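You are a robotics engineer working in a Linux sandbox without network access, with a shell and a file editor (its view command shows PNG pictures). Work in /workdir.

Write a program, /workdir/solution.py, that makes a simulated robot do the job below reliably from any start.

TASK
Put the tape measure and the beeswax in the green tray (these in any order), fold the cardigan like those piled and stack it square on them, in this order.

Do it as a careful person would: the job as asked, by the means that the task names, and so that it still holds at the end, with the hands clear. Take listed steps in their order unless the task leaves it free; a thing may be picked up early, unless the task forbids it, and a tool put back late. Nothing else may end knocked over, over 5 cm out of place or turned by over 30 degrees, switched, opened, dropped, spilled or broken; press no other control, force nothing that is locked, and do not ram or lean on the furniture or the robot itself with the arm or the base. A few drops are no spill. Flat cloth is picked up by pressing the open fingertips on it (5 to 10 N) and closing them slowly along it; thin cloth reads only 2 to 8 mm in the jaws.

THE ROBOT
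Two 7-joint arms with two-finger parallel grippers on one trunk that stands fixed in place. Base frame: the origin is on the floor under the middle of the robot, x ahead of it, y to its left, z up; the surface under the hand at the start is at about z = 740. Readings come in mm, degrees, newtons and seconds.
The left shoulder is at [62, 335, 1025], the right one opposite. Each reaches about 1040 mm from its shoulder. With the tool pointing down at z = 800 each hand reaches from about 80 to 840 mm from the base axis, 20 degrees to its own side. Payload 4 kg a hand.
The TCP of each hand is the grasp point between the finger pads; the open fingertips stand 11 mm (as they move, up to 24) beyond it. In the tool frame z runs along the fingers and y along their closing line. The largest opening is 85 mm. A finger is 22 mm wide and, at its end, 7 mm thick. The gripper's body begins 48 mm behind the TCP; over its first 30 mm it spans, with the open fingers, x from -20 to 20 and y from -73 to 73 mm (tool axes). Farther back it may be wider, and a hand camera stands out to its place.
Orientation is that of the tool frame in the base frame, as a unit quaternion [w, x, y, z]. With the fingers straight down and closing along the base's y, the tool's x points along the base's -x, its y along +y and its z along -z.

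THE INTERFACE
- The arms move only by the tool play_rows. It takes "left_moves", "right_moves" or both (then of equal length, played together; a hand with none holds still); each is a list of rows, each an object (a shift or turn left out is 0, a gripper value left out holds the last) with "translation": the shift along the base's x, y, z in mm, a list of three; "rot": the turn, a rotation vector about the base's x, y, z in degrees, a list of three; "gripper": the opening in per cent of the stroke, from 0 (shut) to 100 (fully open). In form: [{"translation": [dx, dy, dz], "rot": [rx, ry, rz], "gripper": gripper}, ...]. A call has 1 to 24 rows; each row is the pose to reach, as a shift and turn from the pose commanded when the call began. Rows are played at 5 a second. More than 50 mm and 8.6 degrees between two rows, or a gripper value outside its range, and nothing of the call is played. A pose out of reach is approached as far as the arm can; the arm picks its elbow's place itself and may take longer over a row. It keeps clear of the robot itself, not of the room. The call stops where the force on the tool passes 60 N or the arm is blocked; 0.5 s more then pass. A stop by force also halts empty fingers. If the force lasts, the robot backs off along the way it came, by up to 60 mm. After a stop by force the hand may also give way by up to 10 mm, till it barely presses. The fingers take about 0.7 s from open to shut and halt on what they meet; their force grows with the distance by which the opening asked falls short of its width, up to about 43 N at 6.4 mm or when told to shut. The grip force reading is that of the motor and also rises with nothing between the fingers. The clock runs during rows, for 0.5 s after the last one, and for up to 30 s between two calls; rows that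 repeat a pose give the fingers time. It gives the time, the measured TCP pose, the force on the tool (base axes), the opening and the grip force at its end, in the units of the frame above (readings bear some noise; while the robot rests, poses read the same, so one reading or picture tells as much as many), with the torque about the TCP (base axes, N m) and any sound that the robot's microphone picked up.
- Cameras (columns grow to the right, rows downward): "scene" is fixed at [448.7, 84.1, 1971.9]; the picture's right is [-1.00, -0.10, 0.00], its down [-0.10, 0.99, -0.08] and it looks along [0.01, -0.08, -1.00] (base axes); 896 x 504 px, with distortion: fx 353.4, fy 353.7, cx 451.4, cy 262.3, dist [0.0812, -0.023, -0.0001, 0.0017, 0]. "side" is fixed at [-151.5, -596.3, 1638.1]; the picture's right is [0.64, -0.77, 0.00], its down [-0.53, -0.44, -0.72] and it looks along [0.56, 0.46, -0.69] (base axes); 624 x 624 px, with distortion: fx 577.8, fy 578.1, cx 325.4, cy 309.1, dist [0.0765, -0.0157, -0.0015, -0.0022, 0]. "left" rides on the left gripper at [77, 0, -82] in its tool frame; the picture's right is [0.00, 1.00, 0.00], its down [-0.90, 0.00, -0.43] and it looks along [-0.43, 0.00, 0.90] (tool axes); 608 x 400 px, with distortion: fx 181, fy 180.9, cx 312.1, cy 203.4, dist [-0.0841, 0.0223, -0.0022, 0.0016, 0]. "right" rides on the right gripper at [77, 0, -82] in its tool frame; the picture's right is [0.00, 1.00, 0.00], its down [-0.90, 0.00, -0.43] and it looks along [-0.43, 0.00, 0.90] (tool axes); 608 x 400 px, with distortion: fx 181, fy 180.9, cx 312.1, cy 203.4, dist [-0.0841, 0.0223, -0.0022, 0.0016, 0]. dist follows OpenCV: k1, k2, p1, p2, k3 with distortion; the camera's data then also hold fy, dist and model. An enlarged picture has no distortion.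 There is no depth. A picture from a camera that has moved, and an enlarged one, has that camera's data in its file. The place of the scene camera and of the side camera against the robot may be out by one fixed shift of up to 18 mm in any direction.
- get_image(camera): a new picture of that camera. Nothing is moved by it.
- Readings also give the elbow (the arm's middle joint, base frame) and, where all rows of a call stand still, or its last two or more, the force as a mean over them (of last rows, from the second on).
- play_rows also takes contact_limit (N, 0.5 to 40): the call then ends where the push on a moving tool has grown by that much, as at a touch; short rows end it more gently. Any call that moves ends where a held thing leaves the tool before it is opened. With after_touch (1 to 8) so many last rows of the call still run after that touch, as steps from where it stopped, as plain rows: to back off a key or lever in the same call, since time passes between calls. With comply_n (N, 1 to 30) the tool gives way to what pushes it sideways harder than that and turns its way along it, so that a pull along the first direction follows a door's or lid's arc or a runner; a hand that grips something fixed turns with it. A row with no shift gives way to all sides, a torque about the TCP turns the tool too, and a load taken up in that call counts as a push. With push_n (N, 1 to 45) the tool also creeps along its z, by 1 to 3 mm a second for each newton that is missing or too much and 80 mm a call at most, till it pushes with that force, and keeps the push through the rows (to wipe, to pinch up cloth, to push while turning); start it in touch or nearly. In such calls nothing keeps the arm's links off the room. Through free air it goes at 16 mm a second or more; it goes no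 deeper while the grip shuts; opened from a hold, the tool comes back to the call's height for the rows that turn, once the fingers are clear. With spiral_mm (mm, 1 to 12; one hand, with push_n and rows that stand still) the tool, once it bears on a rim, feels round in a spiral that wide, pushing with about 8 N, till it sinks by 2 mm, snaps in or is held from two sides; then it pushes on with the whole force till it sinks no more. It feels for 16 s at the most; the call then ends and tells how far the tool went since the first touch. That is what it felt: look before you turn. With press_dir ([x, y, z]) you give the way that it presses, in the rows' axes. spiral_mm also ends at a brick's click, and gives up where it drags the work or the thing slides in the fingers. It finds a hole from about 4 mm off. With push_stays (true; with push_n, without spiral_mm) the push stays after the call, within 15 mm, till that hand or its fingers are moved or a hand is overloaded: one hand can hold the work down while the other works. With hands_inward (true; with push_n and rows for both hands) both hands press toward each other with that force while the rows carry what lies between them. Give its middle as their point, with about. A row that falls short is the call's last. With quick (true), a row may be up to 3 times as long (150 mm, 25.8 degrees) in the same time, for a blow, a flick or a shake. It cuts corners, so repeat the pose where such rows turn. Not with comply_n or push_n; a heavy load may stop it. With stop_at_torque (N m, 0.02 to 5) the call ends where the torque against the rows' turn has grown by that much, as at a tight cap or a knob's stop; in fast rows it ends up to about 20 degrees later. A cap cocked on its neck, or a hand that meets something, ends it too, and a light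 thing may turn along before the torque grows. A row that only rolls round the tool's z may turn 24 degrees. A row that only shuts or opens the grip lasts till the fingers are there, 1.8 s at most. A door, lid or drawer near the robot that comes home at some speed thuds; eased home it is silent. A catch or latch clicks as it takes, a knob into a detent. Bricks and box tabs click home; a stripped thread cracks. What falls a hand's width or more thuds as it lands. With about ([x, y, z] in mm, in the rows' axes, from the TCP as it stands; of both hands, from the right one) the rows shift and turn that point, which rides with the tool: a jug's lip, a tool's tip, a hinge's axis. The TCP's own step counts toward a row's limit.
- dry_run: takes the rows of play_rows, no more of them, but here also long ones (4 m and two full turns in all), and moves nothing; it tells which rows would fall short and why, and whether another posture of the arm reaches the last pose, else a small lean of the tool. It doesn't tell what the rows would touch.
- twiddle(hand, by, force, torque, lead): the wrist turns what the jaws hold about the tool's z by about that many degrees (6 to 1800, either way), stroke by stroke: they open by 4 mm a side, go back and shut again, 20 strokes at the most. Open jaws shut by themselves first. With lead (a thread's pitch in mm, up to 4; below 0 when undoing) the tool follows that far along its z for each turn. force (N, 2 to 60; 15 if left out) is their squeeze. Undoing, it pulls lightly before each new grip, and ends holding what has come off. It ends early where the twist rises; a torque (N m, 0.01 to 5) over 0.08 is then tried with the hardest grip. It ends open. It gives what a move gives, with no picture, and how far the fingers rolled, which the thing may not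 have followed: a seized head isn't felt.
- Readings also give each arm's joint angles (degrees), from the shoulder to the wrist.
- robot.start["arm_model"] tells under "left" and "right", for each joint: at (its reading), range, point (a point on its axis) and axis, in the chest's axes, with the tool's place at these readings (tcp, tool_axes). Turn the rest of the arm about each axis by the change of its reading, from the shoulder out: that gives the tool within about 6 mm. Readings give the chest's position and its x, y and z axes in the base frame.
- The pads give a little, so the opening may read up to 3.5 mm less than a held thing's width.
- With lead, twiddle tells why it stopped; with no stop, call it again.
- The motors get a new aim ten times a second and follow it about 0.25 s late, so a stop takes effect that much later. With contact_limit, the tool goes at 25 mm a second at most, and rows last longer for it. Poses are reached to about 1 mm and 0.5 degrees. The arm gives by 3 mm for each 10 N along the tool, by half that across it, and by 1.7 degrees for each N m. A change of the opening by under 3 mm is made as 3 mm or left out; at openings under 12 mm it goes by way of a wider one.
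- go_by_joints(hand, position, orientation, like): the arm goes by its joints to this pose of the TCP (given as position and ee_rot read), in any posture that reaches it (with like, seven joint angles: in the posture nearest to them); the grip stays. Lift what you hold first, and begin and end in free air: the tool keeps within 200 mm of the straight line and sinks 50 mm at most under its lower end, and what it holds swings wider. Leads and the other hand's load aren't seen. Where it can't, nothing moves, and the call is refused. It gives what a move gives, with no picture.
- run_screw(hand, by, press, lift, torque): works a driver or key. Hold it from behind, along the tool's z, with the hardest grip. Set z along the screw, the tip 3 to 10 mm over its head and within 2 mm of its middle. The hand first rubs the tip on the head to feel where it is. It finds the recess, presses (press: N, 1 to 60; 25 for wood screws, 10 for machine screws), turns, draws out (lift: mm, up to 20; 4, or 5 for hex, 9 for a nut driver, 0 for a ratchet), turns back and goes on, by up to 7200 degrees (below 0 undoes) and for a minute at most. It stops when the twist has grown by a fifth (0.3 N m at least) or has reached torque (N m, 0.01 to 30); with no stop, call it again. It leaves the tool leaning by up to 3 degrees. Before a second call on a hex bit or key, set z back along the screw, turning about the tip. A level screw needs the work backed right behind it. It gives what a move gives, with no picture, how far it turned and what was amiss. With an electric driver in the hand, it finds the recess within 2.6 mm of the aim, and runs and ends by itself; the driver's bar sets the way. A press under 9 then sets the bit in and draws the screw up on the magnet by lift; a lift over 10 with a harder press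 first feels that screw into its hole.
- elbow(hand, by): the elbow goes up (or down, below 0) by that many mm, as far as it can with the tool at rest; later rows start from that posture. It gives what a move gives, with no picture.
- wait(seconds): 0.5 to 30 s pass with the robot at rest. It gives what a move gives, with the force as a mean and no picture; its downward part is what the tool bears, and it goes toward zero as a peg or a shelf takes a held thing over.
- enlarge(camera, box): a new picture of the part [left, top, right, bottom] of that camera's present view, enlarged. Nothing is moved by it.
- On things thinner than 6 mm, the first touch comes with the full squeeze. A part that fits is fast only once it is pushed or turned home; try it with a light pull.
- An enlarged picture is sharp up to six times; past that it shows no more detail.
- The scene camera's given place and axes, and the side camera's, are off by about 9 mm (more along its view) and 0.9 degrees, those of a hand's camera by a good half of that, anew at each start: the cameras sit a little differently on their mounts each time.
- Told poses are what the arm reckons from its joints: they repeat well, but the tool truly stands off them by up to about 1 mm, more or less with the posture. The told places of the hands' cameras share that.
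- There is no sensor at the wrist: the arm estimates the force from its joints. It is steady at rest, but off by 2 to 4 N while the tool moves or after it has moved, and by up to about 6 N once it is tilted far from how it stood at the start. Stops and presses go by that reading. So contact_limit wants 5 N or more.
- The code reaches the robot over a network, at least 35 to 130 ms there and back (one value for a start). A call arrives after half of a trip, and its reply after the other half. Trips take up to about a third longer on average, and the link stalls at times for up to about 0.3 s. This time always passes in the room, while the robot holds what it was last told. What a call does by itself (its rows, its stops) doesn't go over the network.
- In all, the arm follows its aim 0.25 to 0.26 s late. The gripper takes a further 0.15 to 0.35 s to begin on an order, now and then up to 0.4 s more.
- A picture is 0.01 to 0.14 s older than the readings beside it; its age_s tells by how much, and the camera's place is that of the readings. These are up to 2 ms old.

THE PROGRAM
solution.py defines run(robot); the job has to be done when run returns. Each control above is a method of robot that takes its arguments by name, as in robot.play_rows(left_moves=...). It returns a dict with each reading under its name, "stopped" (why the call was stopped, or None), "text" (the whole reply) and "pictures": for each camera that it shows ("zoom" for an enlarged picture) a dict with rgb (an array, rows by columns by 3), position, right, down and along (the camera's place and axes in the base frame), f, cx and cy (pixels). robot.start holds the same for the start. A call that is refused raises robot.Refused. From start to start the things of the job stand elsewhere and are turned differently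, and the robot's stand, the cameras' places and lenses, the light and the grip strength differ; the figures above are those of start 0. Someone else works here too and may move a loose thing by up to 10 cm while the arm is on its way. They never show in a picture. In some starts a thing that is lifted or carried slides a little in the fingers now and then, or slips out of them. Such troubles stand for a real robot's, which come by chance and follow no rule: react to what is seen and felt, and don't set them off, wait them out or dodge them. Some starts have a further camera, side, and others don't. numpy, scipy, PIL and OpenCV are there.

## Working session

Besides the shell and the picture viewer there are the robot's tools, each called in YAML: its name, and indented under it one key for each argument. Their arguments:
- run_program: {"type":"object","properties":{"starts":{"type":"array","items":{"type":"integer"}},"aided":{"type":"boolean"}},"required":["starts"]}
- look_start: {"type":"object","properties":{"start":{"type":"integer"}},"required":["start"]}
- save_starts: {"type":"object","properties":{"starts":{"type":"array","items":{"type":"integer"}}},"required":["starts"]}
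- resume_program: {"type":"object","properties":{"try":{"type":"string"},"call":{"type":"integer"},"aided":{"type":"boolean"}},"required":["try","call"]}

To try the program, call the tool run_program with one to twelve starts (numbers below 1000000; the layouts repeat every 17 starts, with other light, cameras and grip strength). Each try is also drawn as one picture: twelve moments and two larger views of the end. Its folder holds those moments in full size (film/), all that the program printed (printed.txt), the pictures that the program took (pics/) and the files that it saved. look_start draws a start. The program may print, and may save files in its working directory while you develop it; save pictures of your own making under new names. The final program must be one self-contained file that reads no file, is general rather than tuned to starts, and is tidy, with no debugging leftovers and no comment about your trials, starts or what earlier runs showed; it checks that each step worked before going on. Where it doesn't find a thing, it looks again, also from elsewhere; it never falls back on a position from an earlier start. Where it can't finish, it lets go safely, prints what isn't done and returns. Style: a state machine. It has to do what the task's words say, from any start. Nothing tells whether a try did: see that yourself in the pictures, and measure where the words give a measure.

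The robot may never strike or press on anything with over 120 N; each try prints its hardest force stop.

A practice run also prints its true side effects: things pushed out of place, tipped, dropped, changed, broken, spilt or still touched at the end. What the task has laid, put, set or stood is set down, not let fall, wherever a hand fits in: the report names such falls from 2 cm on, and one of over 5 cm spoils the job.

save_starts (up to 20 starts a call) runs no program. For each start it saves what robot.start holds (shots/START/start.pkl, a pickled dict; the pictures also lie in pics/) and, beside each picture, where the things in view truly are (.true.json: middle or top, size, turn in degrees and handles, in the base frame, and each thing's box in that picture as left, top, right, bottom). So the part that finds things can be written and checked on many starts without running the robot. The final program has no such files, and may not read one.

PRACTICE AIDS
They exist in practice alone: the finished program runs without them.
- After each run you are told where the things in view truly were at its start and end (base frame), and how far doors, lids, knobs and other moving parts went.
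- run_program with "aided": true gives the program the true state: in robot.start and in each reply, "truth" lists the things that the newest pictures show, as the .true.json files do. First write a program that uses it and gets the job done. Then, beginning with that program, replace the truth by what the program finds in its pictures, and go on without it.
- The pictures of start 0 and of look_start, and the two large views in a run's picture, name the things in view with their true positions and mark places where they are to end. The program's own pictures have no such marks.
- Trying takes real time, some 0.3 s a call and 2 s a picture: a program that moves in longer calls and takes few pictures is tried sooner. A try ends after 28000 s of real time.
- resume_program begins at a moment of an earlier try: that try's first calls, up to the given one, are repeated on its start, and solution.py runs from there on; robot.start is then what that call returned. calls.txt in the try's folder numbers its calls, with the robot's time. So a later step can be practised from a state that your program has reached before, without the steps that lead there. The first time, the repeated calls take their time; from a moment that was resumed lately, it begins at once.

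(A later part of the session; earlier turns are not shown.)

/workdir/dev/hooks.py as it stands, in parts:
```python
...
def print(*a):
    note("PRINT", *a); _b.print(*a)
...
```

```bash
cd /workdir; wc -l src/*; cat src/a_base.py src/b_eyes.py
```

```text
  238 src/a_base.py
  243 src/b_eyes.py
  105 src/c_cloth.py
  413 src/d_job.py
  999 total
"""Puts the tape measure and the beeswax in the tray, folds the cardigan and stacks it on the pile.

Everything is found with the two hand cameras. The cardigan is laid on its face, its sleeves and
sides are folded in, its collar half is folded over the hem half, and both hands lay the packet on
the pile. Lengths are in mm and angles in degrees, in the base frame.
"""
from collections import Counter, namedtuple

import cv2
import numpy as np
from scipy import ndimage
from scipy.optimize import least_squares
from scipy.spatial.transform import Rotation as Rot

TABLE = 740.0
HANDS = ("left", "right")
SIDE = {"left": 1, "right": -1}
OTHER = {"left": "right", "right": "left"}
SHOULDER = {hand: np.array([62.0, 335.0 * SIDE[hand], 1025.0]) for hand in HANDS}
X, Y, Z = np.eye(3)
STROKE = 85.0  # the jaws' widest opening
TIP = 22.0  # from the TCP to the fingertips; all places of a hand are those of its tips
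WRIST = 332.0  # from the fingertips back to the middle of the wrist
NEAR, FAR = 268.0, 705.0  # how near to the shoulder and how far from it the wrist can be
HELD = 0.9  # jaws that read more than this have cloth between them
FIRM = 2.25  # and from this on, more than its top layer

Way = namedtuple("Way", "tip rot opening", defaults=(None,))


class Trouble(Exception):
    """A step did not work."""


# ---------------------------------------------------------------- geometry

def unit(vector):
    return np.asarray(vector, float) / max(np.linalg.norm(vector), 1e-9)


def at(place, z):
    return np.array([place[0], place[1], z], float)


def level(heading):
    """The level unit vector at this angle from the base's x."""
    return np.array([np.cos(np.radians(heading)), np.sin(np.radians(heading)), 0.0])


def heading_of(vector):
    return float(np.degrees(np.arctan2(vector[1], vector[0])))


def wrap(angle, period=360.0):
    return (angle + period / 2) % period - period / 2


def about(axis, angle):
    return Rot.from_rotvec(np.radians(angle) * unit(axis))


def upright(yaw):
    """Fingers straight down, closing along yaw + 90, with the camera toward yaw + 180."""
    return about(Z, yaw) * about(Y, 180)


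def leaning(direction, angle):
    """The turn that swings the fingers from straight down toward a level direction."""
    return about(np.cross(-Z, direction), angle)


def lean_and_yaw(hand, rot):
    """Splits an orientation into a lean and a yaw, counted the way this wrist can turn."""
    fingers = rot.apply(Z)
    lean = unit(np.cross(-Z, fingers)) * np.arccos(np.clip(-fingers[2], -1, 1))
    yaw = heading_of(-(Rot.from_rotvec(-lean) * rot).apply(X))
    return lean, 120 * SIDE[hand] + wrap(yaw - 120 * SIDE[hand])


def within_reach(hand, tip, rot, margin=0.0):
    """The orientation nearest to rot that keeps the wrist within the arm's reach."""
    back, home = -rot.apply(Z), SHOULDER[hand] - tip
    gap = np.linalg.norm(home)
    limits = [np.arccos(np.clip((gap ** 2 + WRIST ** 2 - span ** 2) / (2 * gap * WRIST), -1, 1))
              for span in (NEAR + margin, FAR - margin)]
    angle = np.arccos(np.clip(back @ home / gap, -1, 1))
    return about(np.cross(home, back), np.degrees(np.clip(angle, *limits) - angle)) * rot


def level_reach(hand, tip, rot):
    """Leans about the closing line as far as the reach needs, so the fingertips stay level."""
    def cost(lean):
        leant = about(rot.apply(Y), lean) * rot
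        rest = (within_reach(hand, tip, leant, 8) * leant.inv()).magnitude()
        return abs(lean) + 5 * np.degrees(rest)

    lean = min(range(-30, 31, 2), key=cost)
    return within_reach(hand, tip, about(rot.apply(Y), lean) * rot)


class Frame:
    """A place and a heading on the table: u runs ahead, v to the left."""

    def __init__(self, origin, heading):
        self.origin, self.heading = at(origin, 0), heading
        self.u, self.v = level(heading), level(heading + 90)

    def point(self, u, v, z=TABLE):
        return self.origin + u * self.u + v * self.v + z * Z

    def local(self, points):
        shifted = np.asarray(points, float)[..., :2] - self.origin[:2]
        return shifted @ self.u[:2], shifted @ self.v[:2]


def extent(along, across, middle, half_width):
    """The least and the greatest value of along, in the band where across is near middle."""
    band = along[np.abs(across - middle) <= half_width]
    if len(band) < 4:
        raise Trouble("there is no cloth where it should be")
    return band.min(), band.max()


# ---------------------------------------------------------------- the arms

class Arms:
    """Moves the hands by the places of their fingertips."""

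    def __init__(self, robot):
        self.robot, self.reading = robot, robot.start

    def rot(self, hand):
        w, x, y, z = self.reading[hand + "_ee_rot"]
        return Rot.from_quat([x, y, z, w])

    def tip(self, hand):
        return np.array(self.reading[hand + "_position"]) + self.rot(hand).apply(TIP * Z)

    def width(self, hand):
        return self.reading[hand + "_gripper_width"]

    def gripping(self, hand):
        return self.width(hand) > HELD and self.reading[hand + "_grip_force"] > 2

    def shifted(self, hand, shift, opening=None):
        return Way(self.tip(hand) + shift, self.rot(hand), opening)

    def move(self, ways, step=46.0, **options):
        """Goes through each hand's list of ways; tells whether a touch ended the move."""
        rows = self._rows(ways, step)
        count = len(next(iter(rows.values())))
        for part in np.array_split(np.arange(count), -(-count // 24)):
            if self._play({hand: [rows[hand][i] for i in part] for hand in rows}, **options):
                return True
        for hand, (*_, last) in rows.items():
            turn = np.degrees((last.rot * self.rot(hand).inv()).magnitude())
            if np.linalg.norm(last.tip - self.tip(hand)) > 25 or turn > 12:
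                raise Trouble(f"the {hand} hand fell short of {last.tip.round()}")
        return False

    def stand_by(self):
        """Takes each hand to its own side, in a posture that is far from the joints' ends."""
        for hand in HANDS:
            x, y, z, w = upright(SIDE[hand] * 90).as_quat().tolist()
            self.reading = self.robot.go_by_joints(
                hand=hand, position=[450.0, SIDE[hand] * 320.0, TABLE + 260],
                orientation=[w, x, y, z], like=[0, 25, 0, 90, 0, 65, 90])

    def grip(self, openings):
        self._play({hand: [self.shifted(hand, 0, opening)] for hand, opening in openings.items()})

    def pinch(self, inward, opening):
        """Presses the open fingertips on cloth and shuts them, the outer toward the inner one."""
        shut = [0, 0, 1 / 6, 2 / 6, 3 / 6, 4 / 6, 5 / 6, 1, 1, 1]
        idle = max(-self.rot(hand).apply(Z) @ self.reading[hand + "_wrist_force"] for hand in inward)
        self._play({hand: [self.shifted(hand, 0.42 * opening * k * way, opening * (1 - k))
                           for k in shut] for hand, way in inward.items()}, push_n=7.5 + float(np.clip(idle, 0, 6)))
        return all(self.width(hand) > HELD for hand in inward)

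    def unpinch(self, outward, opening):
        """A pinch in reverse, which spreads the gathered cloth again."""
        self._play({hand: [self.shifted(hand, 0.42 * opening * k * way, opening * k)
                           for k in (0.2, 0.4, 0.6, 0.8, 1, 1)] for hand, way in outward.items()})

    def _rows(self, ways, step):
        rows = {hand: [Way(self.tip(hand), self.rot(hand))] for hand in ways}
        begins = {hand: rows[hand][0] for hand in ways}
        for ends in zip(*ways.values()):
            ends = dict(zip(ways, ends))
            count = max(1, *(int(np.ceil(np.linalg.norm(ends[hand].tip - begins[hand].tip) / step))
                             for hand in ways))
            while True:
                leg = {hand: self._leg(hand, begins[hand], ends[hand], count) for hand in ways}
                over = max(self._stride([rows[hand][-1]] + leg[hand]) for hand in ways)
                if over <= 1:
                    break
                if count > 200:
                    raise Trouble("no smooth way was found for the arm")
                count = max(count + 1, int(count * over))
            for hand in ways:
                rows[hand] += leg[hand]
            begins = ends
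        return {hand: rows[hand][1:] for hand in ways}

    @staticmethod
    def _leg(hand, begin, end, count):
        (lean0, yaw0), (lean1, yaw1) = lean_and_yaw(hand, begin.rot), lean_and_yaw(hand, end.rot)
        leg = []
        for k in np.arange(1, count + 1) / count:
            tip = begin.tip + k * (end.tip - begin.tip)
            rot = Rot.from_rotvec(lean0 + k * (lean1 - lean0)) * upright(yaw0 + k * (yaw1 - yaw0))
            leg.append(Way(tip, within_reach(hand, tip, rot), end.opening))
        return leg

    @staticmethod
    def _stride(rows):
        """The longest step between these rows, as a share of what a row may have."""
        rots = Rot.concatenate([row.rot for row in rows])
        places = np.array([row.tip for row in rows]) - rots.apply(TIP * Z)
        return max(np.linalg.norm(np.diff(places, axis=0), axis=1).max() / 48.5,
                   np.degrees((rots[1:] * rots[:-1].inv()).magnitude()).max() / 8.3)

    def _play(self, rows, **options):
        for hand, ways in rows.items():
            place, back = np.array(self.reading[hand + "_position"]), self.rot(hand).inv()
            options[hand + "_moves"] = moves = []
            for way in ways:
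                moves.append({"translation": (way.tip - way.rot.apply(TIP * Z) - place).tolist(),
                              "rot": np.degrees((way.rot * back).as_rotvec()).tolist()})
                if way.opening is not None:
                    moves[-1]["gripper"] = float(np.clip(100 * way.opening / STROKE, 0, 100))
        self.reading = self.robot.play_rows(**options)
        stopped = self.reading["stopped"]
        if stopped and "contact_limit" not in options:
            raise Trouble(f"the arm was stopped: {stopped}")
        return bool(stopped)


# ---------------------------------------------------------------- seeing

class Camera:
    """A hand camera's picture, with the camera's pose corrected by how it sits on its mount."""

    def __init__(self, picture, opening, mount=(0.0,) * 6):
        self.picture, self.opening = picture, opening
        told = np.array([picture["right"], picture["down"], picture["along"]], float).T
        self.axes = told @ Rot.from_rotvec(np.radians(mount[3:])).as_matrix()
        self.place = np.array(picture["position"], float) + told @ np.array(mount[:3])

    def slopes(self, points):
        """The rays to points, as their right and down parts for each unit along the view."""
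        rays = (np.asarray(points, float) - self.place) @ self.axes
        depth = np.maximum(rays[..., 2], 1e-3)
        return rays[..., 0] / depth, rays[..., 1] / depth

    def pixels(self, x, y):
        picture = self.picture
        k1, k2, p1, p2, k3 = picture.get("dist", (0,) * 5)
        r2 = x * x + y * y
        scale = 1 + r2 * (k1 + r2 * (k2 + r2 * k3))
        column = x * scale + 2 * p1 * x * y + p2 * (r2 + 2 * x * x)
        row = y * scale + 2 * p2 * x * y + p1 * (r2 + 2 * y * y)
        return (picture["cx"] + picture["f"] * column,
                picture["cy"] + picture.get("fy", picture["f"]) * row)

    def on_fingers(self, x, y):
        """Which rays meet the camera's own gripper."""
        toward = np.maximum(0.43 + 0.9 * y, 1e-3)
        short = 108 - 0.13 * self.opening - 64 * (0.9 - 0.43 * y) / toward
        aside = np.abs(64 * x / toward)
        return (short > 0) & (aside < self.opening / 2 + 14 + 0.9 * short)


class View:
    """A picture redrawn as a plan of the level z, with its colours told from the table's."""

    def __init__(self, camera, z, centre, radius, edge=0.0, cell=1.5):
        self.camera, self.z, self.edge, self.cell = camera, z, edge, cell
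        steps = np.arange(-radius, radius + cell, cell)
        self.grid = np.stack(np.meshgrid(centre[0] + steps, centre[1] + steps, indexing="ij"), -1)
        x, y = camera.slopes(np.dstack([self.grid, np.full(self.grid.shape[:2], z)]))
        x, y = np.clip(x, -4, 4), np.clip(y, -4, 4)
        columns, rows = (part.astype(np.float32) for part in camera.pixels(x, y))
        photo = np.ascontiguousarray(camera.picture["rgb"], np.float32)
        self.seen = ((columns > 1) & (columns < photo.shape[1] - 2) & (rows > 1)
                     & (rows < photo.shape[0] - 2) & ~camera.on_fingers(x, y))
        self.rgb = cv2.remap(cv2.GaussianBlur(photo, (0, 0), 0.7), columns, rows, cv2.INTER_LINEAR)
        red, green, blue = np.log(self.rgb + 4).transpose(2, 0, 1)
        red, yellow = red - green, green - blue
        wood = (self.seen & (np.abs(red - 0.13) < 0.19) & (np.abs(yellow - 0.27) < 0.15)
                & (green > 4.4))
        if wood.sum() < 100:
            raise Trouble("the table is not in view")
        self.red, self.yellow, self.light = (part - np.median(part[wood])
                                             for part in (red, yellow, green))

    def colour(self, name):
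        red, yellow, light = self.red, self.yellow, self.light
        glare, dark = self.rgb[..., 0] > 243, np.maximum(-light, 0)
        if name == "grey":
            mask = (yellow + 0.2 * red < -0.145) & (red > -0.36) & ~glare
            mask &= self.grid[..., 0] > self.edge
        elif name in ("orange", "yellow"):
            waxen = (yellow > 0.31) & (red < 0.3 * yellow)
            mask = (red + yellow > 0.2 + 0.6 * dark) & (yellow > 0.1) & (waxen == (name == "yellow"))
        elif name == "green":
            mask = (red < -0.36) & (yellow > -0.12)
        else:
            mask = (np.abs(red + 0.02) < 0.17) & (np.abs(yellow) < 0.13) & (light > -0.8)
            mask |= glare & (np.abs(red) < 0.24) & (yellow < 0.2)
        return mask & self.seen

    def disc(self, diameter):
        size = int(diameter / self.cell) | 1
        return cv2.getStructuringElement(cv2.MORPH_ELLIPSE, (size, size))

    def blobs(self, name, least_width=4.5):
        """The patches of a colour, as masks, the largest first."""
        mask = cv2.morphologyEx(self.colour(name).astype(np.uint8), cv2.MORPH_OPEN,
                                self.disc(least_width))
        _, labels, stats, _ = cv2.connectedComponentsWithStats(mask, connectivity=4)
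        order = 1 + np.argsort(-stats[1:, cv2.CC_STAT_AREA])
        return [labels == label for label in order[:12]]

    def area(self, mask):
        return mask.sum() * self.cell ** 2

    def whole(self, mask):
        """Whether a patch lies wholly in view."""
        rim = ndimage.binary_dilation(mask, iterations=2)
        return rim[1:-1, 1:-1].sum() == rim.sum() and bool(self.seen[rim].all())

    def sample(self, values, points):
        index = (np.asarray(points, float)[..., :2] - self.grid[0, 0]) / self.cell
        return ndimage.map_coordinates(values.astype(np.float32), np.moveaxis(index, -1, 0), order=1)

    def cloth(self, near, least_width=4.5):
        """The points of the piece of grey cloth that covers most of the area round a place."""
        close = np.linalg.norm(self.grid - near[:2], axis=-1) < 70
        piece = max(self.blobs("grey"), key=lambda mask: (mask & close).sum(), default=None)
        if piece is None or self.area(piece & close) < 1500:
            raise Trouble("there is no cloth where it should be")
        piece = cv2.morphologyEx(ndimage.binary_fill_holes(piece).astype(np.uint8), cv2.MORPH_OPEN,
                                 self.disc(least_width), borderValue=0)
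        labels, count = ndimage.label(piece)
        if count == 0:
            raise Trouble("the cloth is too narrow")
        best = 1 + np.argmax(ndimage.sum(close, labels, range(1, count + 1)))
        return self.grid[labels == best]

    def table_edge(self, place):
        """The x at which the table ends toward the robot, in line with a place."""
        band = np.abs(self.grid[0, :, 1] - place[1]) < 100
        bare = ndimage.binary_opening(self.colour("wood")[:, band].mean(1) > 0.7, np.ones(5))
        if not bare.any() or self.grid[bare.argmax(), 0, 0] > place[0]:
            raise Trouble("the table's edge is not in view")
        return self.grid[bare.argmax(), 0, 0]

    def buttons(self):
        """The middles of the small bright spots that lie on grey cloth."""
        spot, ground = (cv2.GaussianBlur(self.light, (0, 0), size / self.cell) for size in (3, 11))
        rise = spot - ground
        peaks = (rise > 0.13) & (rise == cv2.dilate(rise, self.disc(30))) & self.seen
        grey, ring = self.colour("grey"), np.array([level(a)[:2] for a in range(0, 360, 20)])
        found = []
        for i, j in np.argwhere(peaks):
            place, reach = self.grid[i, j], int(12 / self.cell)
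            around = self.sample(self.light, place + 14 * ring)
            if (spot[i, j] - around.max() < 0.13 or min(i, j) < reach
                    or self.sample(grey, place + 20 * ring).mean() < 0.85):
                continue
            window = np.s_[i - reach:i + reach + 1, j - reach:j + reach + 1]
            weight = np.maximum(self.light[window] - (spot[i, j] + np.median(around)) / 2, 0)
            found.append(np.tensordot(weight, self.grid[window], 2) / weight.sum())
        return np.array(found).reshape(-1, 2)

    def row(self, least, most):
        """The longest row of buttons in view, if it has a fitting number of them."""
        row = button_row(self.buttons())
        return row if least <= len(row) <= most else None

    def tray(self):
        """The tray's frame, with u along its short side, if it is wholly in view."""
        for mask in self.blobs("green", 3)[:1]:
            frame, length, width = rectangle(self.grid[mask])
            if self.whole(mask) and 90 < min(length, width) and max(length, width) < 200:
                return Frame(frame.origin, wrap(frame.heading + (90 if length > width else 0), 180))
        return None

    def thing(self, thing):
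        """The place of a thing that is told by its colour and size, if it is wholly in view."""
        for mask in self.blobs(thing.colour, 10):
            if thing.least_area < self.area(mask) < thing.most_area and self.whole(mask):
                return at(self.grid[mask].mean(0), 0)
        return None


def button_row(buttons):
    """The longest row of buttons: evenly spaced and in a line."""
    best = buttons[:0]
    for first in buttons:
        for second in buttons:
            if not 50 < np.linalg.norm(second - first) < 90:
                continue
            row = [first, second]
            while True:
                misses = np.linalg.norm(buttons - (2 * row[-1] - row[-2]), axis=1)
                if misses.min() > 14:
                    break
                row.append(buttons[misses.argmin()])
            if len(row) > len(best):
                best = np.array(row)
    return best


def meeting_point(rays):
    """The point nearest to all rays, each given by two of its points."""
    across = [np.eye(3) - np.outer(unit(end - start), unit(end - start)) for start, end in rays]
    return np.linalg.solve(sum(across), sum(a @ start for a, (start, _) in zip(across, rays)))


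def rectangle(points, heading=0.0):
    """The smallest rectangle round points: its frame, nearest to heading, its length and width."""
    turn = cv2.minAreaRect(points.astype(np.float32))[2]
    frame = Frame((0, 0), heading + wrap(turn - heading, 90))
    u, v = frame.local(points)
    middle = frame.point((u.min() + u.max()) / 2, (v.min() + v.max()) / 2)
    return Frame(middle, frame.heading), np.ptp(u), np.ptp(v)


class Eyes:
    """Takes pictures with the hand cameras and knows how these sit on their mounts."""

    def __init__(self, arms):
        self.arms = arms
        self.mounts = {hand: np.zeros(6) for hand in HANDS}
        self.edge = 0.0  # the x of the table's near edge, once it is known

    def shoot(self, hand, place, z, radius=300):
        picture = self.arms.robot.get_image(camera=hand)["pictures"][hand]
        camera = Camera(picture, self.arms.width(hand), self.mounts[hand])
        return View(camera, z, place, radius, self.edge)

    def look(self, hand, place, z, yaw=90, height=260, radius=300):
        """Looks down on a place with one hand, while the other keeps out of its way."""
        yaw, other = SIDE[hand] * yaw, OTHER[hand]
        ways = {hand: [Way(at(place, TABLE + height) + 57 * level(yaw), upright(yaw))]}
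        clear = SIDE[other] * max(SIDE[other] * place[1] + 400, 150)
        if SIDE[other] * (clear - self.arms.tip(other)[1]) > 50:
            ways[other] = [Way(np.array([450, clear, TABLE + 220]), upright(SIDE[other] * 100))]
        self.arms.move(ways)
        return self.shoot(hand, place, z, radius)

    def calibrate(self, views, marks):
        """Finds the mounts for which all (hand, view) pairs agree on the buttons near marks."""
        sights = []
        for hand, view in views:
            buttons = view.buttons()
            gaps = np.linalg.norm(buttons[:, None] - marks[None], axis=-1)
            rows, columns = np.nonzero(gaps < 28)
            if len(rows):
                spots = np.column_stack([buttons[rows], np.full(len(rows), view.z)])
                sights.append((hand, view.camera.picture, columns, view.camera.slopes(spots)))
        counts = Counter(hand for hand, _, columns, _ in sights if len(columns) >= 2)
        if min(counts[hand] for hand in HANDS) < 3:
            raise Trouble("too few pictures show the buttons")

        def misfit(values):
            mounts, places = dict(zip(HANDS, values[:12].reshape(2, 6))), values[12:].reshape(-1, 3)
            parts = [values[:12] / np.tile([4, 4, 5, 0.45, 0.45, 0.45], 2),
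                     (places[:, 2] - TABLE - 5) / 2, (places[:, :2] - marks).ravel() / 50]
            for hand, picture, columns, seen in sights:
                slopes = Camera(picture, 0, mounts[hand]).slopes(places[columns])
                parts.append(np.subtract(slopes, seen).ravel() / 0.002)
            return np.concatenate(parts)

        start = np.concatenate([np.zeros(12), *(at(mark, TABLE + 5) for mark in marks)])
        fit = least_squares(misfit, start, loss="soft_l1", f_scale=2, max_nfev=40)
        self.mounts = dict(zip(HANDS, fit.x[:12].reshape(2, 6)))
```

```bash
cd /workdir; cat src/c_cloth.py src/d_job.py
```

```text
# ---------------------------------------------------------------- handling cloth

def fold_over(arms, hand, place, target, yaws, height, opening, leave, further=lambda: 0):
    """One hand pinches the cloth at place and lays it over to target, along an arc.

    Before it lets go, it draws the cloth on by as much as further() then asks for. The open
    fingers then slide out of the fold sideways, by leave away from their camera.
    """
    place, target = at(place, TABLE + 8), at(target, TABLE + 16)
    back, closing = unit(at(place - target, 0)), level(yaws[0] + 90)
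    first = level_reach(hand, place, upright(yaws[0]))
    last = leaning(back, 15) * level_reach(hand, target, upright(yaws[1]))
    across = first.apply(X)
    place += np.clip(60 * across[2], -9, 9) * at(across, 0)  # a leant fingertip bears on its corner
    arms.move({hand: [Way(place + 66 * Z, first, opening), Way(place, first)]})
    if not arms.pinch({hand: -np.sign(closing @ back) * closing}, opening):
        raise Trouble("the pinch caught no cloth")
    start, turn = arms.tip(hand), (last * first.inv()).as_rotvec()
    count = int(6 + np.linalg.norm(target - start) / 45)
    arms.move({hand: [Way(start + (target - start) * (1 - np.cos(np.pi * k)) / 2
                          + height * np.sin(np.pi * k) * Z, Rot.from_rotvec(k * turn) * first)
                      for k in np.arange(1, count + 1) / count]})
    more = further() if arms.gripping(hand) else 0
    if more > 5:
        arms.move({hand: [Way(target - k * more * back + up * Z, last)
                          for k, up in ((0.1, 16), (0.9, 16), (1, 0))]})
    arms.grip({hand: 25})
    arms.move({hand: [arms.shifted(hand, k * leave * level(yaws[1]) + up * Z - 10 * back)
                      for k, up in ((0.1, 20), (1, 70))]})


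class Hold:
    """Both hands on one edge of the cloth, their cameras inward and their wrists leant apart.

    The edge faces along a frame's u (facing 1) or against it (facing -1) and falls back to both
    sides by slope. A station is the point between the hands, their heading, how far the edge has
    been turned over, and how much of that turn the fingers have made with it.
    """

    def __init__(self, arms, facing, slope, lean=20):
        self.arms, self.facing, self.slope, self.lean = arms, facing, facing * slope, lean
        self.station, self.half_span, self.opening = None, None, None

    def rot(self, hand, heading, turn, pitch):
        side = SIDE[hand]
        rest = about(level(side * self.slope), -side * self.lean) * upright(side * (90 + self.slope))
        return (about(Z, heading) * about(Y, -self.facing * turn)
                * about(level(side * self.slope + 90), self.facing * (turn - pitch)) * rest)

    def outward(self, hand, heading):
        return self.facing * level(heading + SIDE[hand] * self.slope)

    def take(self, frame, edges, opening, inside, pitch=0, floor=TABLE):
        """Pinches at each hand's (u, v) of the edge, with the inner finger that far inside."""
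        outward = {hand: self.outward(hand, frame.heading) for hand in HANDS}
        for deeper in (0, 5, 10):
            if deeper:
                self.arms.unpinch(outward, opening)
            ways = {}
            for hand, out in outward.items():
                place = frame.point(*edges[hand], floor + 12) + (opening / 2 - inside - deeper) * out
                rot = level_reach(hand, place, self.rot(hand, frame.heading, 0, pitch))
                ways[hand] = [Way(place + 90 * Z + 30 * SIDE[hand] * frame.v, rot, opening),
                              Way(place + 20 * Z, rot), Way(place, rot)]
            self.arms.move(ways)
            self.arms.pinch({hand: -out for hand, out in outward.items()}, opening)
            outward = {hand: out for hand, out in outward.items() if self.arms.width(hand) < FIRM}
            if not outward:
                break
        if min(self.arms.width(hand) for hand in HANDS) < 2 * HELD:
            raise Trouble("the pinch caught no cloth")
        left, right = (self.arms.tip(hand) for hand in HANDS)
        self.opening, self.half_span = opening, np.linalg.norm(left - right) / 2
        self.station = np.array([*(left + right) / 2, frame.heading, 0, pitch])
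        return Frame(self.station[:3], frame.heading)

    def go(self, frame, stations, step=30):
        """Goes through stations given in a frame as (u, height over the table, turn, pitch)."""
        ways = {hand: [] for hand in HANDS}
        for u, height, turn, pitch in stations:
            station = np.array([*frame.point(u, 0, TABLE + height), frame.heading, turn, pitch])
            parts = int(abs(station[3] - self.station[3]) // 15) + 1
            for x, y, z, *angles in np.linspace(self.station, station, parts + 1)[1:]:
                for hand in HANDS:
                    tip = [x, y, z] + SIDE[hand] * self.half_span * level(angles[0] + 90)
                    ways[hand].append(Way(tip, self.rot(hand, *angles)))
            self.station = station
        self.arms.move(ways, step)
        if min(self.arms.width(hand) for hand in HANDS) < HELD:
            raise Trouble("the cloth slipped out of the fingers")

    def release(self):
        """Lets go of the edge as it lies, turned over or not, and lifts the hands off it."""
        frame = Frame(self.station[:3], self.station[3])
        if self.station[4] > 90:
            self.arms.grip({hand: 21 for hand in HANDS})
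            away = -30 * self.facing * frame.u + 12 * Z
        else:
            self.arms.unpinch({hand: self.outward(hand, frame.heading) for hand in HANDS},
                              self.opening)
            away = 35 * Z
        self.arms.move({hand: [self.arms.shifted(hand, away + SIDE[hand] * aside * frame.v + up * Z)
                               for aside, up in ((8, 0), (35, 65))] for hand in HANDS})


# ---------------------------------------------------------------- the job

Thing = namedtuple("Thing", "name colour width least_area most_area")
THINGS = (Thing("tape measure", "orange", 52, 1500, 4200), Thing("beeswax", "yellow", 42, 750, 2800))
CLOTH = TABLE + 4  # the level of cloth that lies flat
COLLAR_X = 412.0  # where the collar has to lie for the hands to reach every fold
SHOULDER_V = 140.0  # how far from the cardigan's middle its shoulders are held
HALF_WIDTH = 78.0  # of the cardigan with its sides folded in
TOP_BUTTON = 33.0  # how far ahead of the folded cardigan's middle its top button lies
TRAY = (49.0, 74.0)  # half its width and half its length, inside
TRIES = 5


class Job:
    """A state machine: each state is a method that does one step and returns the next state."""

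    def __init__(self, robot):
        self.robot, self.arms = robot, Arms(robot)
        self.eyes = Eyes(self.arms)
        self.loose, self.tries = list(THINGS), Counter()
        self.folded = self.stacked = False
        self.middle = np.array([550.0, 0.0, 0.0])  # of the cardigan as it was found
        self.pile = self.tray = None
        self.free_end = 1  # of the tray
        self.frame = None  # of the cardigan while it is folded
        self.packet = None  # the folded cardigan's length and where the hands take it
        self.goal = None  # the frame of the pile's top
        self.sides = list(HANDS)  # that are still to be folded in

    def work(self, state):
        failures = Counter()
        while state and failures[state] < TRIES:
            try:
                state = state()
            except (Trouble, self.robot.Refused) as trouble:
                print(f"{state.__name__}: {trouble}")
                failures[state] += 1
                self.let_go()
        for thing in self.loose:
            print(f"Not done: the {thing.name} is not in the tray.")
        if not self.folded:
            print("Not done: the cardigan is not folded.")
        if not self.stacked:
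            print("Not done: the cardigan is not stacked square on the pile.")

    def let_go(self):
        """Lowers what the hands hold until it rests, opens them and lifts them clear."""
        arms = self.arms

        def to_height(hands, height, keep):
            return {hand: [arms.shifted(hand, keep(TABLE + height - arms.tip(hand)[2], 0) * Z)]
                    for hand in hands}

        try:
            busy = [hand for hand in HANDS if arms.gripping(hand)]
            if busy:
                arms.move(to_height(busy, 100, min))
                arms.move(to_height(busy, 5, min), contact_limit=8)
            arms.grip({hand: min(arms.width(hand) + 22, STROKE) for hand in HANDS})
            arms.move(to_height(HANDS, 180, max))
            arms.stand_by()
        except (Trouble, self.robot.Refused) as trouble:
            print(f"let_go: {trouble}")

    def count_try(self, step, most):
        self.tries[step] += 1
        if self.tries[step] > most:
            raise Trouble(f"{step} keeps going wrong")

    # ---- finding things

    def hand_for(self, place):
        return "left" if place[1] > self.middle[1] else "right"

    def search(self, name, find, z, side, last_seen=None):
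        """Looks where a thing was last seen, then all over the table, beginning on one side."""
        places = [] if last_seen is None else [last_seen]
        places += [self.middle + [ahead, side * aside, 0] for aside in (320, 0, -320)
                   for ahead in (30, -130, 170)]
        for place in places:
            found = find(self.eyes.look(self.hand_for(place), place, z, height=240, radius=340))
            if found is not None:
                return found
        raise Trouble(f"the {name} is nowhere to be seen")

    def survey(self):
        """Finds the cardigan and the pile, and by the buttons how the cameras sit on the hands."""
        self.arms.stand_by()
        row = self.search("cardigan", lambda view: view.row(4, 9), CLOTH, -1, self.middle)
        self.middle = at(row.mean(0), 0)
        posts = ((30, 230), (90, 110), (165, 230), (90, 260))
        views = [(hand, self.eyes.look(hand, self.middle, CLOTH, yaw, height))
                 for hand in ("right", "left") for yaw, height in posts]
        self.eyes.calibrate(views, row)
        self.eyes.edge = self.eyes.shoot("left", self.middle, TABLE, 330).table_edge(self.middle)
        self.pile = at(self.search("pile", self.pile_buttons, TABLE + 50, 1).mean(0), TABLE + 50)
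        return self.put_away

    def pile_buttons(self, view):
        spots = view.buttons()
        row = button_row(spots[np.abs(spots[:, 1] - self.middle[1]) > 170])
        return row if len(row) == 2 else None

    def measure_pile(self):
        """The frame of the pile; two views of its buttons give the level of its top."""
        place = self.search("pile", self.pile_buttons, self.pile[2], 1, self.pile).mean(0)
        rays = []
        for shift in (-100, 15):
            view = self.eyes.look(self.hand_for(place), at(place, 0) + shift * X, self.pile[2],
                                  height=210, radius=260)
            row = self.pile_buttons(view)
            if row is None:
                raise Trouble("the pile's buttons are not in view")
            rays.append((view.camera.place, at(row.mean(0), view.z)))
        self.pile = meeting_point(rays)
        view = View(view.camera, self.pile[2] - 10, self.pile, 220, self.eyes.edge)
        frame, length, width = rectangle(view.cloth(self.pile, 40))
        if not (140 < length < 230 and 140 < width < 230):
            raise Trouble("the pile's outline is not clear")
        return frame

    # ---- the tape measure and the beeswax

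    def put_away(self):
        """Looks whether the next loose thing is in the tray, and puts it there if it is not."""
        thing, side = self.loose[0], -np.sign(self.pile[1] - self.middle[1])
        self.tray = self.search("tray", View.tray, TABLE + 24, side, self.tray and self.tray.origin)
        hand = self.hand_for(self.tray.origin)
        view = self.eyes.look(hand, self.tray.origin, TABLE + 12, height=240, radius=340)
        if self.draw_off_tray(hand, view):
            return self.put_away
        place = view.thing(thing)
        if place is None:
            place = self.search(thing.name, lambda view: view.thing(thing), TABLE + 12, side)
        u, v = self.tray.local(place)
        if max(abs(u) - TRAY[0], abs(v) - TRAY[1]) + thing.width / 2 > 10:
            self.count_try(f"putting the {thing.name} away", 8)
            self.set_down(hand, thing, self.pick_up(hand, thing, place))
            return self.put_away
        self.loose.pop(0)
        self.free_end = -1 if v > 0 else 1
        if self.loose:
            return self.put_away
        return None if self.stacked else self.turn_over

    def draw_off_tray(self, hand, view):
        """Draws a sleeve that lies over the tray back to the cardigan; tells whether one did."""
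        u, v = self.tray.local(view.grid)
        outside = np.maximum(np.abs(u) - TRAY[0], np.abs(v) - TRAY[1])
        for cloth in view.blobs("grey", 15):
            near = cloth & (np.abs(outside - 60) < 10)
            if view.area(cloth & (outside < 0)) > 200 and view.area(near) > 400:
                self.count_try("drawing the sleeve off the tray", 3)
                place = at(view.grid[near].mean(0), 0)
                fold_over(self.arms, hand, place, place + 140 * unit(self.middle - place),
                          (SIDE[hand] * 135,) * 2, 60, 40, 0)
                return True
        return False

    def pick_up(self, hand, thing, place):
        """Grips a thing where the fingers have room, and tells the yaw of the grip."""
        arms, opening = self.arms, thing.width + 26
        for _ in range(3):
            view = self.eyes.look(hand, place, TABLE + 12, height=100, radius=200)
            guess, place = place, view.thing(thing)
            if place is None:
                raise Trouble(f"the {thing.name} has gone from its place")
            if np.linalg.norm(place - guess) < 30:
                break
        free = view.colour("wood") | (view.grid[..., 0] < self.eyes.edge + 5)

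        def hindrance(yaw):
            spots = [place + way * (opening / 2 + out) * level(yaw + 90) + aside * level(yaw)
                     for way in (-1, 1) for out in (-2, 6, 14) for aside in (-12, 0, 12)]
            return 1 - view.sample(free, spots).mean() + abs(abs(yaw) - 90) / 400

        yaw = min(SIDE[hand] * np.arange(15, 181, 15), key=hindrance)
        grasp = at(place, TABLE + 6)
        rot = level_reach(hand, grasp, upright(yaw))
        arms.move({hand: [Way(grasp - 40 * rot.apply(Z), rot, opening)]})
        if arms.move({hand: [Way(grasp, rot)]}, contact_limit=12):
            raise Trouble(f"the fingers met something on their way round the {thing.name}")
        arms.grip({hand: 0})
        arms.move({hand: [arms.shifted(hand, 36 * Z)]})
        if abs(arms.width(hand) - thing.width) > 10:
            raise Trouble(f"the {thing.name} is not in the fingers")
        return yaw

    def set_down(self, hand, thing, yaw):
        """Carries the held thing just over the rim and sets it in the free end of the tray."""
        arms, held = self.arms, self.arms.width(hand)
        rot = about(Z, SIDE[hand] * 90 + self.tray.heading - yaw) * arms.rot(hand)
        spot = self.tray.point(0, self.free_end * 36, arms.tip(hand)[2])
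        before = Frame(spot, self.tray.heading).point(-105, SIDE[hand] * 75, spot[2])
        arms.move({hand: [Way(before, rot)]}, step=35)
        view = self.eyes.shoot(hand, spot, TABLE + 12, 200)
        ring = [spot + (thing.width / 2 + 4) * level(angle) for angle in range(0, 360, 15)]
        if view.sample(view.seen & ~view.colour("green"), ring).mean() > 0.2:
            raise Trouble("the place in the tray is not free")
        arms.move({hand: [Way(spot, rot), Way(spot - 12 * Z, rot)]}, step=30)
        if arms.width(hand) < held - 10:
            raise Trouble(f"the {thing.name} slipped out of the fingers")
        arms.move({hand: [Way(spot - 36 * Z, rot)]}, contact_limit=6)
        arms.grip({hand: held + 10})
        arms.move({hand: [arms.shifted(hand, 70 * Z)]})

    # ---- the cardigan

    def open_cardigan(self, middle):
        """The points of the open cardigan, from one view of each side."""
        return np.vstack([self.eyes.look(hand, middle + SIDE[hand] * 50 * Y, CLOTH).cloth(middle, 12)
                          for hand in ("right", "left")])

    def lay_anew(self, frame, points, facing, goal):
        """Lifts the cardigan by its shoulders and lays it out with its collar at goal.

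        With its collar along the frame's u (facing 1) it is turned over on the way.
        """
        u, v = frame.local(points)
        length = np.ptp(extent(u, v, 0, 60))
        hold = Hold(self.arms, facing, 24)
        edges = {hand: (facing * extent(facing * u, v, SIDE[hand] * SHOULDER_V, 1.5)[1],
                        SIDE[hand] * SHOULDER_V) for hand in HANDS}
        grip = hold.take(frame, edges, 34, 23)
        turns, pitches = {1: ((120, 170, 180), (20, 40, 35)), -1: ((60, 10, 0), (0, 0, 0))}[facing]
        hold.go(grip, [(-15 * facing, 44, 0, 0), (-60 * facing, 210, 80, pitches[0])], 35)
        hem, top = length + 13, length - 35
        hold.go(goal, [(hem, top, 90, pitches[1])] * 7, 35)
        hold.go(goal, [(hem - 45, top - 45, 90, pitches[1]), (hem - 200, top - 195, turns[0], pitches[1]),
                       (73, 35, turns[1], pitches[2]), (45, 14, turns[2], pitches[2])], 28)
        hold.release()
        self.arms.stand_by()

    def turn_over(self):
        """Lays the cardigan on its face with its collar near, after a quarter turn if need be."""
        row = self.search("cardigan", lambda view: view.row(4, 9), CLOTH, -1, self.middle)
        frame = Frame(row.mean(0), heading_of(row[-1] - row[0]))
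        points = self.open_cardigan(frame.origin)
        u, v = frame.local(points)
        ends = [np.mean([extent(u, v, side * aside, 8) for side in (-1, 1)], 0) for aside in (48, 110)]
        collar = wrap(frame.heading + (0 if (ends[0] - ends[1]).sum() > 0 else 180))
        between = (self.pile[1] + self.tray.origin[1]) / 2
        if abs(collar) > 115:
            self.count_try("turning the cardigan round", 2)
            self.middle = np.array([self.eyes.edge + 195, between, 0])
            hem = np.sign(wrap(collar + 180)) * 90 if abs(collar) < 150 else np.sign(between) * 90
            self.lay_anew(Frame(frame.origin, wrap(collar + 180)), points, -1,
                          Frame(self.middle - 183 * level(hem), hem))
            return self.turn_over
        self.frame = Frame((max(COLLAR_X, self.eyes.edge + 26), between), 0)
        self.lay_anew(Frame(frame.origin, collar), points, 1, self.frame)
        return self.check_lay

    def check_lay(self):
        """Looks whether the cardigan lies flat on its face, and lays it out again if not."""
        points = self.open_cardigan(self.frame.point(180, 0))
        u, v = self.frame.local(points)
        tips = np.array([points[band][u[band].argmin()] for band in (abs(v - 50) < 35, abs(v + 50) < 35)])
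        ahead, aside = np.abs(tips[0] - tips[1])
        if np.ptp(extent(u, v, 0, 60)) < 330:
            self.count_try("laying the cardigan out", 2)
            self.lay_anew(self.frame, points, -1, self.frame)
            return self.check_lay
        if ahead < 16 and 75 < aside < 115:
            self.frame = Frame(tips.mean(0), 0)
        return self.fold_sides

    def outline(self, hand, aside):
        """The points of the cardigan on its face, in its frame."""
        middle = self.frame.point(180, 0)
        return self.frame.local(
            self.eyes.look(hand, middle + SIDE[hand] * aside * Y, CLOTH).cloth(middle, 12))

    def fold_sides(self):
        """Makes the next fold that a side needs: the sleeve, the shoulder, then the lower part."""
        hand = self.sides[0]
        side = SIDE[hand]
        u, v = self.outline(hand, 50)
        v = side * v

        def fold(part, place, target, yaws, *how):
            self.count_try(f"folding the {hand} {part}", 5)
            ends = [self.frame.point(along, side * aside) for along, aside in (place, target)]
            fold_over(self.arms, hand, *ends, side * np.array(yaws), *how)
            return self.fold_sides

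        def too_wide():
            view = self.eyes.shoot(hand, self.frame.point(160, 0), TABLE + 14, 240)
            along, aside = self.frame.local(view.grid[view.colour("wood")])
            aside = side * aside[(np.abs(along - 160) < 25) & (side * aside > 50)]
            return min(2 * (np.sort(aside)[30] - HALF_WIDTH), 35) if len(aside) > 100 else 0

        if extent(v, u, 300, 65)[1] > 168:
            sleeve = (v > 150) & (u > 235)
            cuff = sleeve & (u > u[v > 160].max() - 25)
            place = (u[cuff].max() - 11, max(v[cuff].mean(), v[cuff].max() - 24))
            return fold("sleeve", place, (68, 40), (90, 148), 100, 34, -30)
        if extent(v, u, 110, 50)[1] > HALF_WIDTH + 35:
            stray = u < 0.43 * np.maximum(v - 48, 0) - 24
            if stray.sum() > 20 and not self.tries[f"folding the {hand} cuff"]:
                along = max(u[stray].min() + 11, self.eyes.edge - self.frame.origin[0] + 8)
                return fold("cuff", (along, v[stray].mean()), (75, 40), (180, 180), 50, 34, -30)
            edge = extent(v, u, 112, 8)[1]
            return fold("shoulder", (112, edge - 17), (106, 2 * HALF_WIDTH + 25 - edge), (180, 180),
                        0.32 * edge, 42, 50, too_wide)
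        lower, earlier = u > 200, self.tries[f"folding the {hand} side"]
        if v[lower].max() > HALF_WIDTH + 14 + 3 * earlier:
            along = min(u[lower & (v > v[lower].max() - 3)].mean(), 328)
            edge = extent(v, u, along, 6)[1]
            return fold("side", (along, edge - 4 - 3 * earlier),
                        (along + 10, 125 - 0.75 * edge - 5 * earlier), (180, 180), 45, 36, 50)
        self.sides.pop(0)
        return self.fold_sides if self.sides else self.fold_in_half

    def fold_in_half(self):
        """Draws the folded strip nearer by its shoulders and lays them on its hem."""
        u, v = self.outline("right", 0)
        right, left = extent(v, u, 35, 15)
        asides = {hand: (left + right) / 2 + SIDE[hand] * max((left - right) / 2 - 15, 60)
                  for hand in HANDS}
        edges = {hand: (extent(u, v, aside + SIDE[hand] * 6, 3)[0], aside)
                 for hand, aside in asides.items()}
        length = extent(u, v, 0, 40)[1]
        hem = self.frame.point(length, np.mean(extent(v, u, length - 35, 20)))
        hold = Hold(self.arms, -1, 10, 22)
        grip = hold.take(self.frame, edges, 42, 35, -5)
        grip = Frame(grip.origin, heading_of(hem - grip.origin))
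        span, drag = grip.local(hem)[0], hem[0] - 610
        hold.go(grip, [(-20, 20, 0, 0)])
        hold.half_span += 5
        start = Frame(grip.point(-drag, 0), grip.heading)
        hold.go(start, [(along * span, max(height * span, 22), 180 * along, pitch)
                        for along, height, pitch in ((0, 0, 0), (0.1, 0.15, 0), (0.25, 0.28, 0),
                                                     (0.42, 0.46, 5), (0.6, 0.46, 10))])
        views = [self.eyes.shoot(hand, start.point(span, 0), CLOTH, 150) for hand in HANDS]
        u, v = start.local(np.vstack([view.cloth(start.point(span - 10, 0)) for view in views]))
        hem = extent(u, v, 0, 30)[1]
        drift = np.clip(np.mean(extent(v, u, hem - 35, 20)), -25, 25)
        start, end = Frame(start.origin, start.heading + heading_of((hem - 35, drift))), hem - 35
        hold.go(start, [(end - 0.2 * span, 0.26 * span, 144, 25),
                        (end - 0.07 * span, 0.15 * span, 167, 35), (end, 18, 180, 35)], 25)
        hold.release()
        self.frame = Frame(start.point(hem - 88, 0), start.heading)
        self.folded = True
        return self.stack

    def stack(self):
        """Takes the folded cardigan from the table and lays it on the pile."""
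        self.goal = self.measure_pile()
        view = self.eyes.look("left", self.frame.origin, TABLE + 10, height=200, radius=200)
        points = view.cloth(self.frame.origin, 12)
        if not len(view.buttons()):
            raise Trouble("the cardigan's buttons are not on top")
        hem = self.frame.point(88, 0)
        self.frame, length, _ = rectangle(points)
        u, v = self.frame.local(points)
        middle = np.clip(self.frame.local(hem)[1], -12, 12)
        self.packet = length, {hand: (extent(u, v, middle + SIDE[hand] * 62, 8)[1],
                                      middle + SIDE[hand] * 60) for hand in HANDS}
        hold, grip = self.lift_packet(TABLE)
        ahead = [grip.point(20, aside) for aside in range(-70, 71, 10)]
        views = [self.eyes.shoot(hand, grip.origin, CLOTH, 240) for hand in HANDS]
        if max(view.sample(view.colour("grey"), ahead).sum() for view in views) > 2:
            hold.go(grip, [(-5, 35, 0, 0), (6, 12, 0, 0)])
            hold.release()
            raise Trouble("the hem is not in both hands")
        self.lay_packet(hold, grip, self.goal)
        return self.check_stack

    def lift_packet(self, floor):
        """Takes all layers at the collar end, the outer fingers low, and lifts them a little."""
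        hold, rise = Hold(self.arms, 1, 4, 22), floor - TABLE
        grip = hold.take(self.frame, self.packet[1], 56, 48, -10, floor)
        hold.half_span += 3
        hold.go(grip, [(-10, rise + 40, 0, 0), (-42, rise + 72, 0, 0)])
        return hold, grip

    def lay_packet(self, hold, grip, goal):
        """Carries the packet hanging, sets its fold down on the pile and draws the rest out flat."""
        hold.go(grip, [(-90, hold.station[2] - TABLE + up, 0, 0) for up in (73, 148)])
        ahead, aside = self.frame.local(grip.origin)
        near, rise = -self.packet[0] / 2, self.pile[2] - TABLE
        hang, path = rise + ahead - near, Frame(goal.point(0, aside), goal.heading)
        hold.go(path, [(near + 5, hang + 30, 0, 0)] * 2, 35)
        hold.go(path, [(near + 13, hang, 0, 0), (near + 66, hang - 55, 0, 0),
                       (ahead - 17, rise + 32, 0, 0), (ahead + 6, rise + 12, 0, 0)], 20)
        hold.release()
        self.frame = goal

    def check_stack(self):
        """Looks whether the packet lies square on the pile, and lays it again if it overhangs."""
        view = self.eyes.look("left", self.goal.origin, self.pile[2] + 18, height=240, radius=240)
        row = view.row(2, 3)
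        if row is None:
            raise Trouble("the cardigan's buttons are not on top")
        along, aside = self.goal.local(row)
        u, v = self.goal.local(view.cloth(self.goal.origin, 12))
        right, left = extent(v, u, -25, 85)
        miss = np.array([along.max() - TOP_BUTTON, left + right])
        if np.abs(miss).max() > 32:
            self.count_try("stacking", 2)
            goal = Frame(self.frame.point(*-miss), self.goal.heading)
            self.lay_packet(*self.lift_packet(self.pile[2]), goal)
            return self.check_stack
        if max(left, -right, -u.min()) > 110 or np.abs(aside).max() > 25:
            raise Trouble("the cardigan does not lie neatly on the pile")
        self.stacked, self.loose = True, list(THINGS)
        return self.put_away


def run(robot):
    job = Job(robot)
    job.work(job.survey)
```

```bash
cd /workdir; cat build.py; ls tmp; ls runs | tail -30; python3 tmp/hem.py 031; python3 -c "
from PIL import Image
print(Image.open('tmp/a.png').size)"
```

```text
"""build.py [final] [stop=a,b] [from=TRY:STATE[:N],...] [extra=file,...]"""
import sys,glob,ast,re
opt=dict(a.split('=',1) if '=' in a else (a,1) for a in sys.argv[1:])
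src=''.join(open(f).read().rstrip('\n')+'\n\n\n' for f in sorted(glob.glob('/workdir/src/*.py'))).rstrip('\n')+'\n'
if 'final' not in opt:
    res=[]
    for spec in opt['from'].split(',') if 'from' in opt else []:
        t,s,*n=spec.split(':'); n=int(n[0]) if n else 0
        L=[l for l in open(f'/workdir/runs/{t}/states.txt') if l.split("'")[1]==s][n].strip()
        T=[l for l in open(f'/workdir/runs/{t}/log.txt') if l.startswith(f'STATE {s} ')][n].split()[5]
        res.append(f'({T}, {t!r}, {L})'); print(t,'resume at call',L.split(',')[0][1:],'t',T)
    states=[m for m in re.findall(r'return (?:self\.\w+ if [^\n]* else )?self\.(\w+)\n',src)+re.findall(r'return self\.(\w+) if',src)+["survey","turn_over"]]
    src+=f"\nSTATES={sorted(set(states))!r}\nSTOP_AT={opt.get('stop','').split(',')!r}\nRESUMES=[{', '.join(res)}]\n"
    if 'extra' in opt: src+=''.join(open(f'/workdir/dev/{f}.py').read() for f in opt['extra'].split(','))
    src+=open('/workdir/dev/hooks.py').read()
compile(src,'solution.py','exec'); open('/workdir/solution.py','w').write(src)
a.png
b.png
b1.png
b2.png
b3.png
c.png
chk.py
col.py
col2.py
end.py
fin.py
geo.py
held.py
hem.py
lay.py
lay2.py
laystat.py
m0.png
m1.png
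m2.png
mid.py
mont.py
pin.py
shf.py
sidef.py
src_020
src_023
src_029
strip.py
sub.py
t1.py
t2.py
tops.py
vw.py
029_start21
029_start22
029_start24
029_start27
029_start3
029_start8
030_start11
030_start16
030_start18
030_start19
030_start22
030_start23
030_start24
030_start26
030_start31
030_start32
030_start4
030_start8
031_start10
031_start18
031_start19
031_start20
031_start22
031_start23
031_start24
031_start26
031_start32
031_start33
031_start4
031_start8
(1800, 1350)
```

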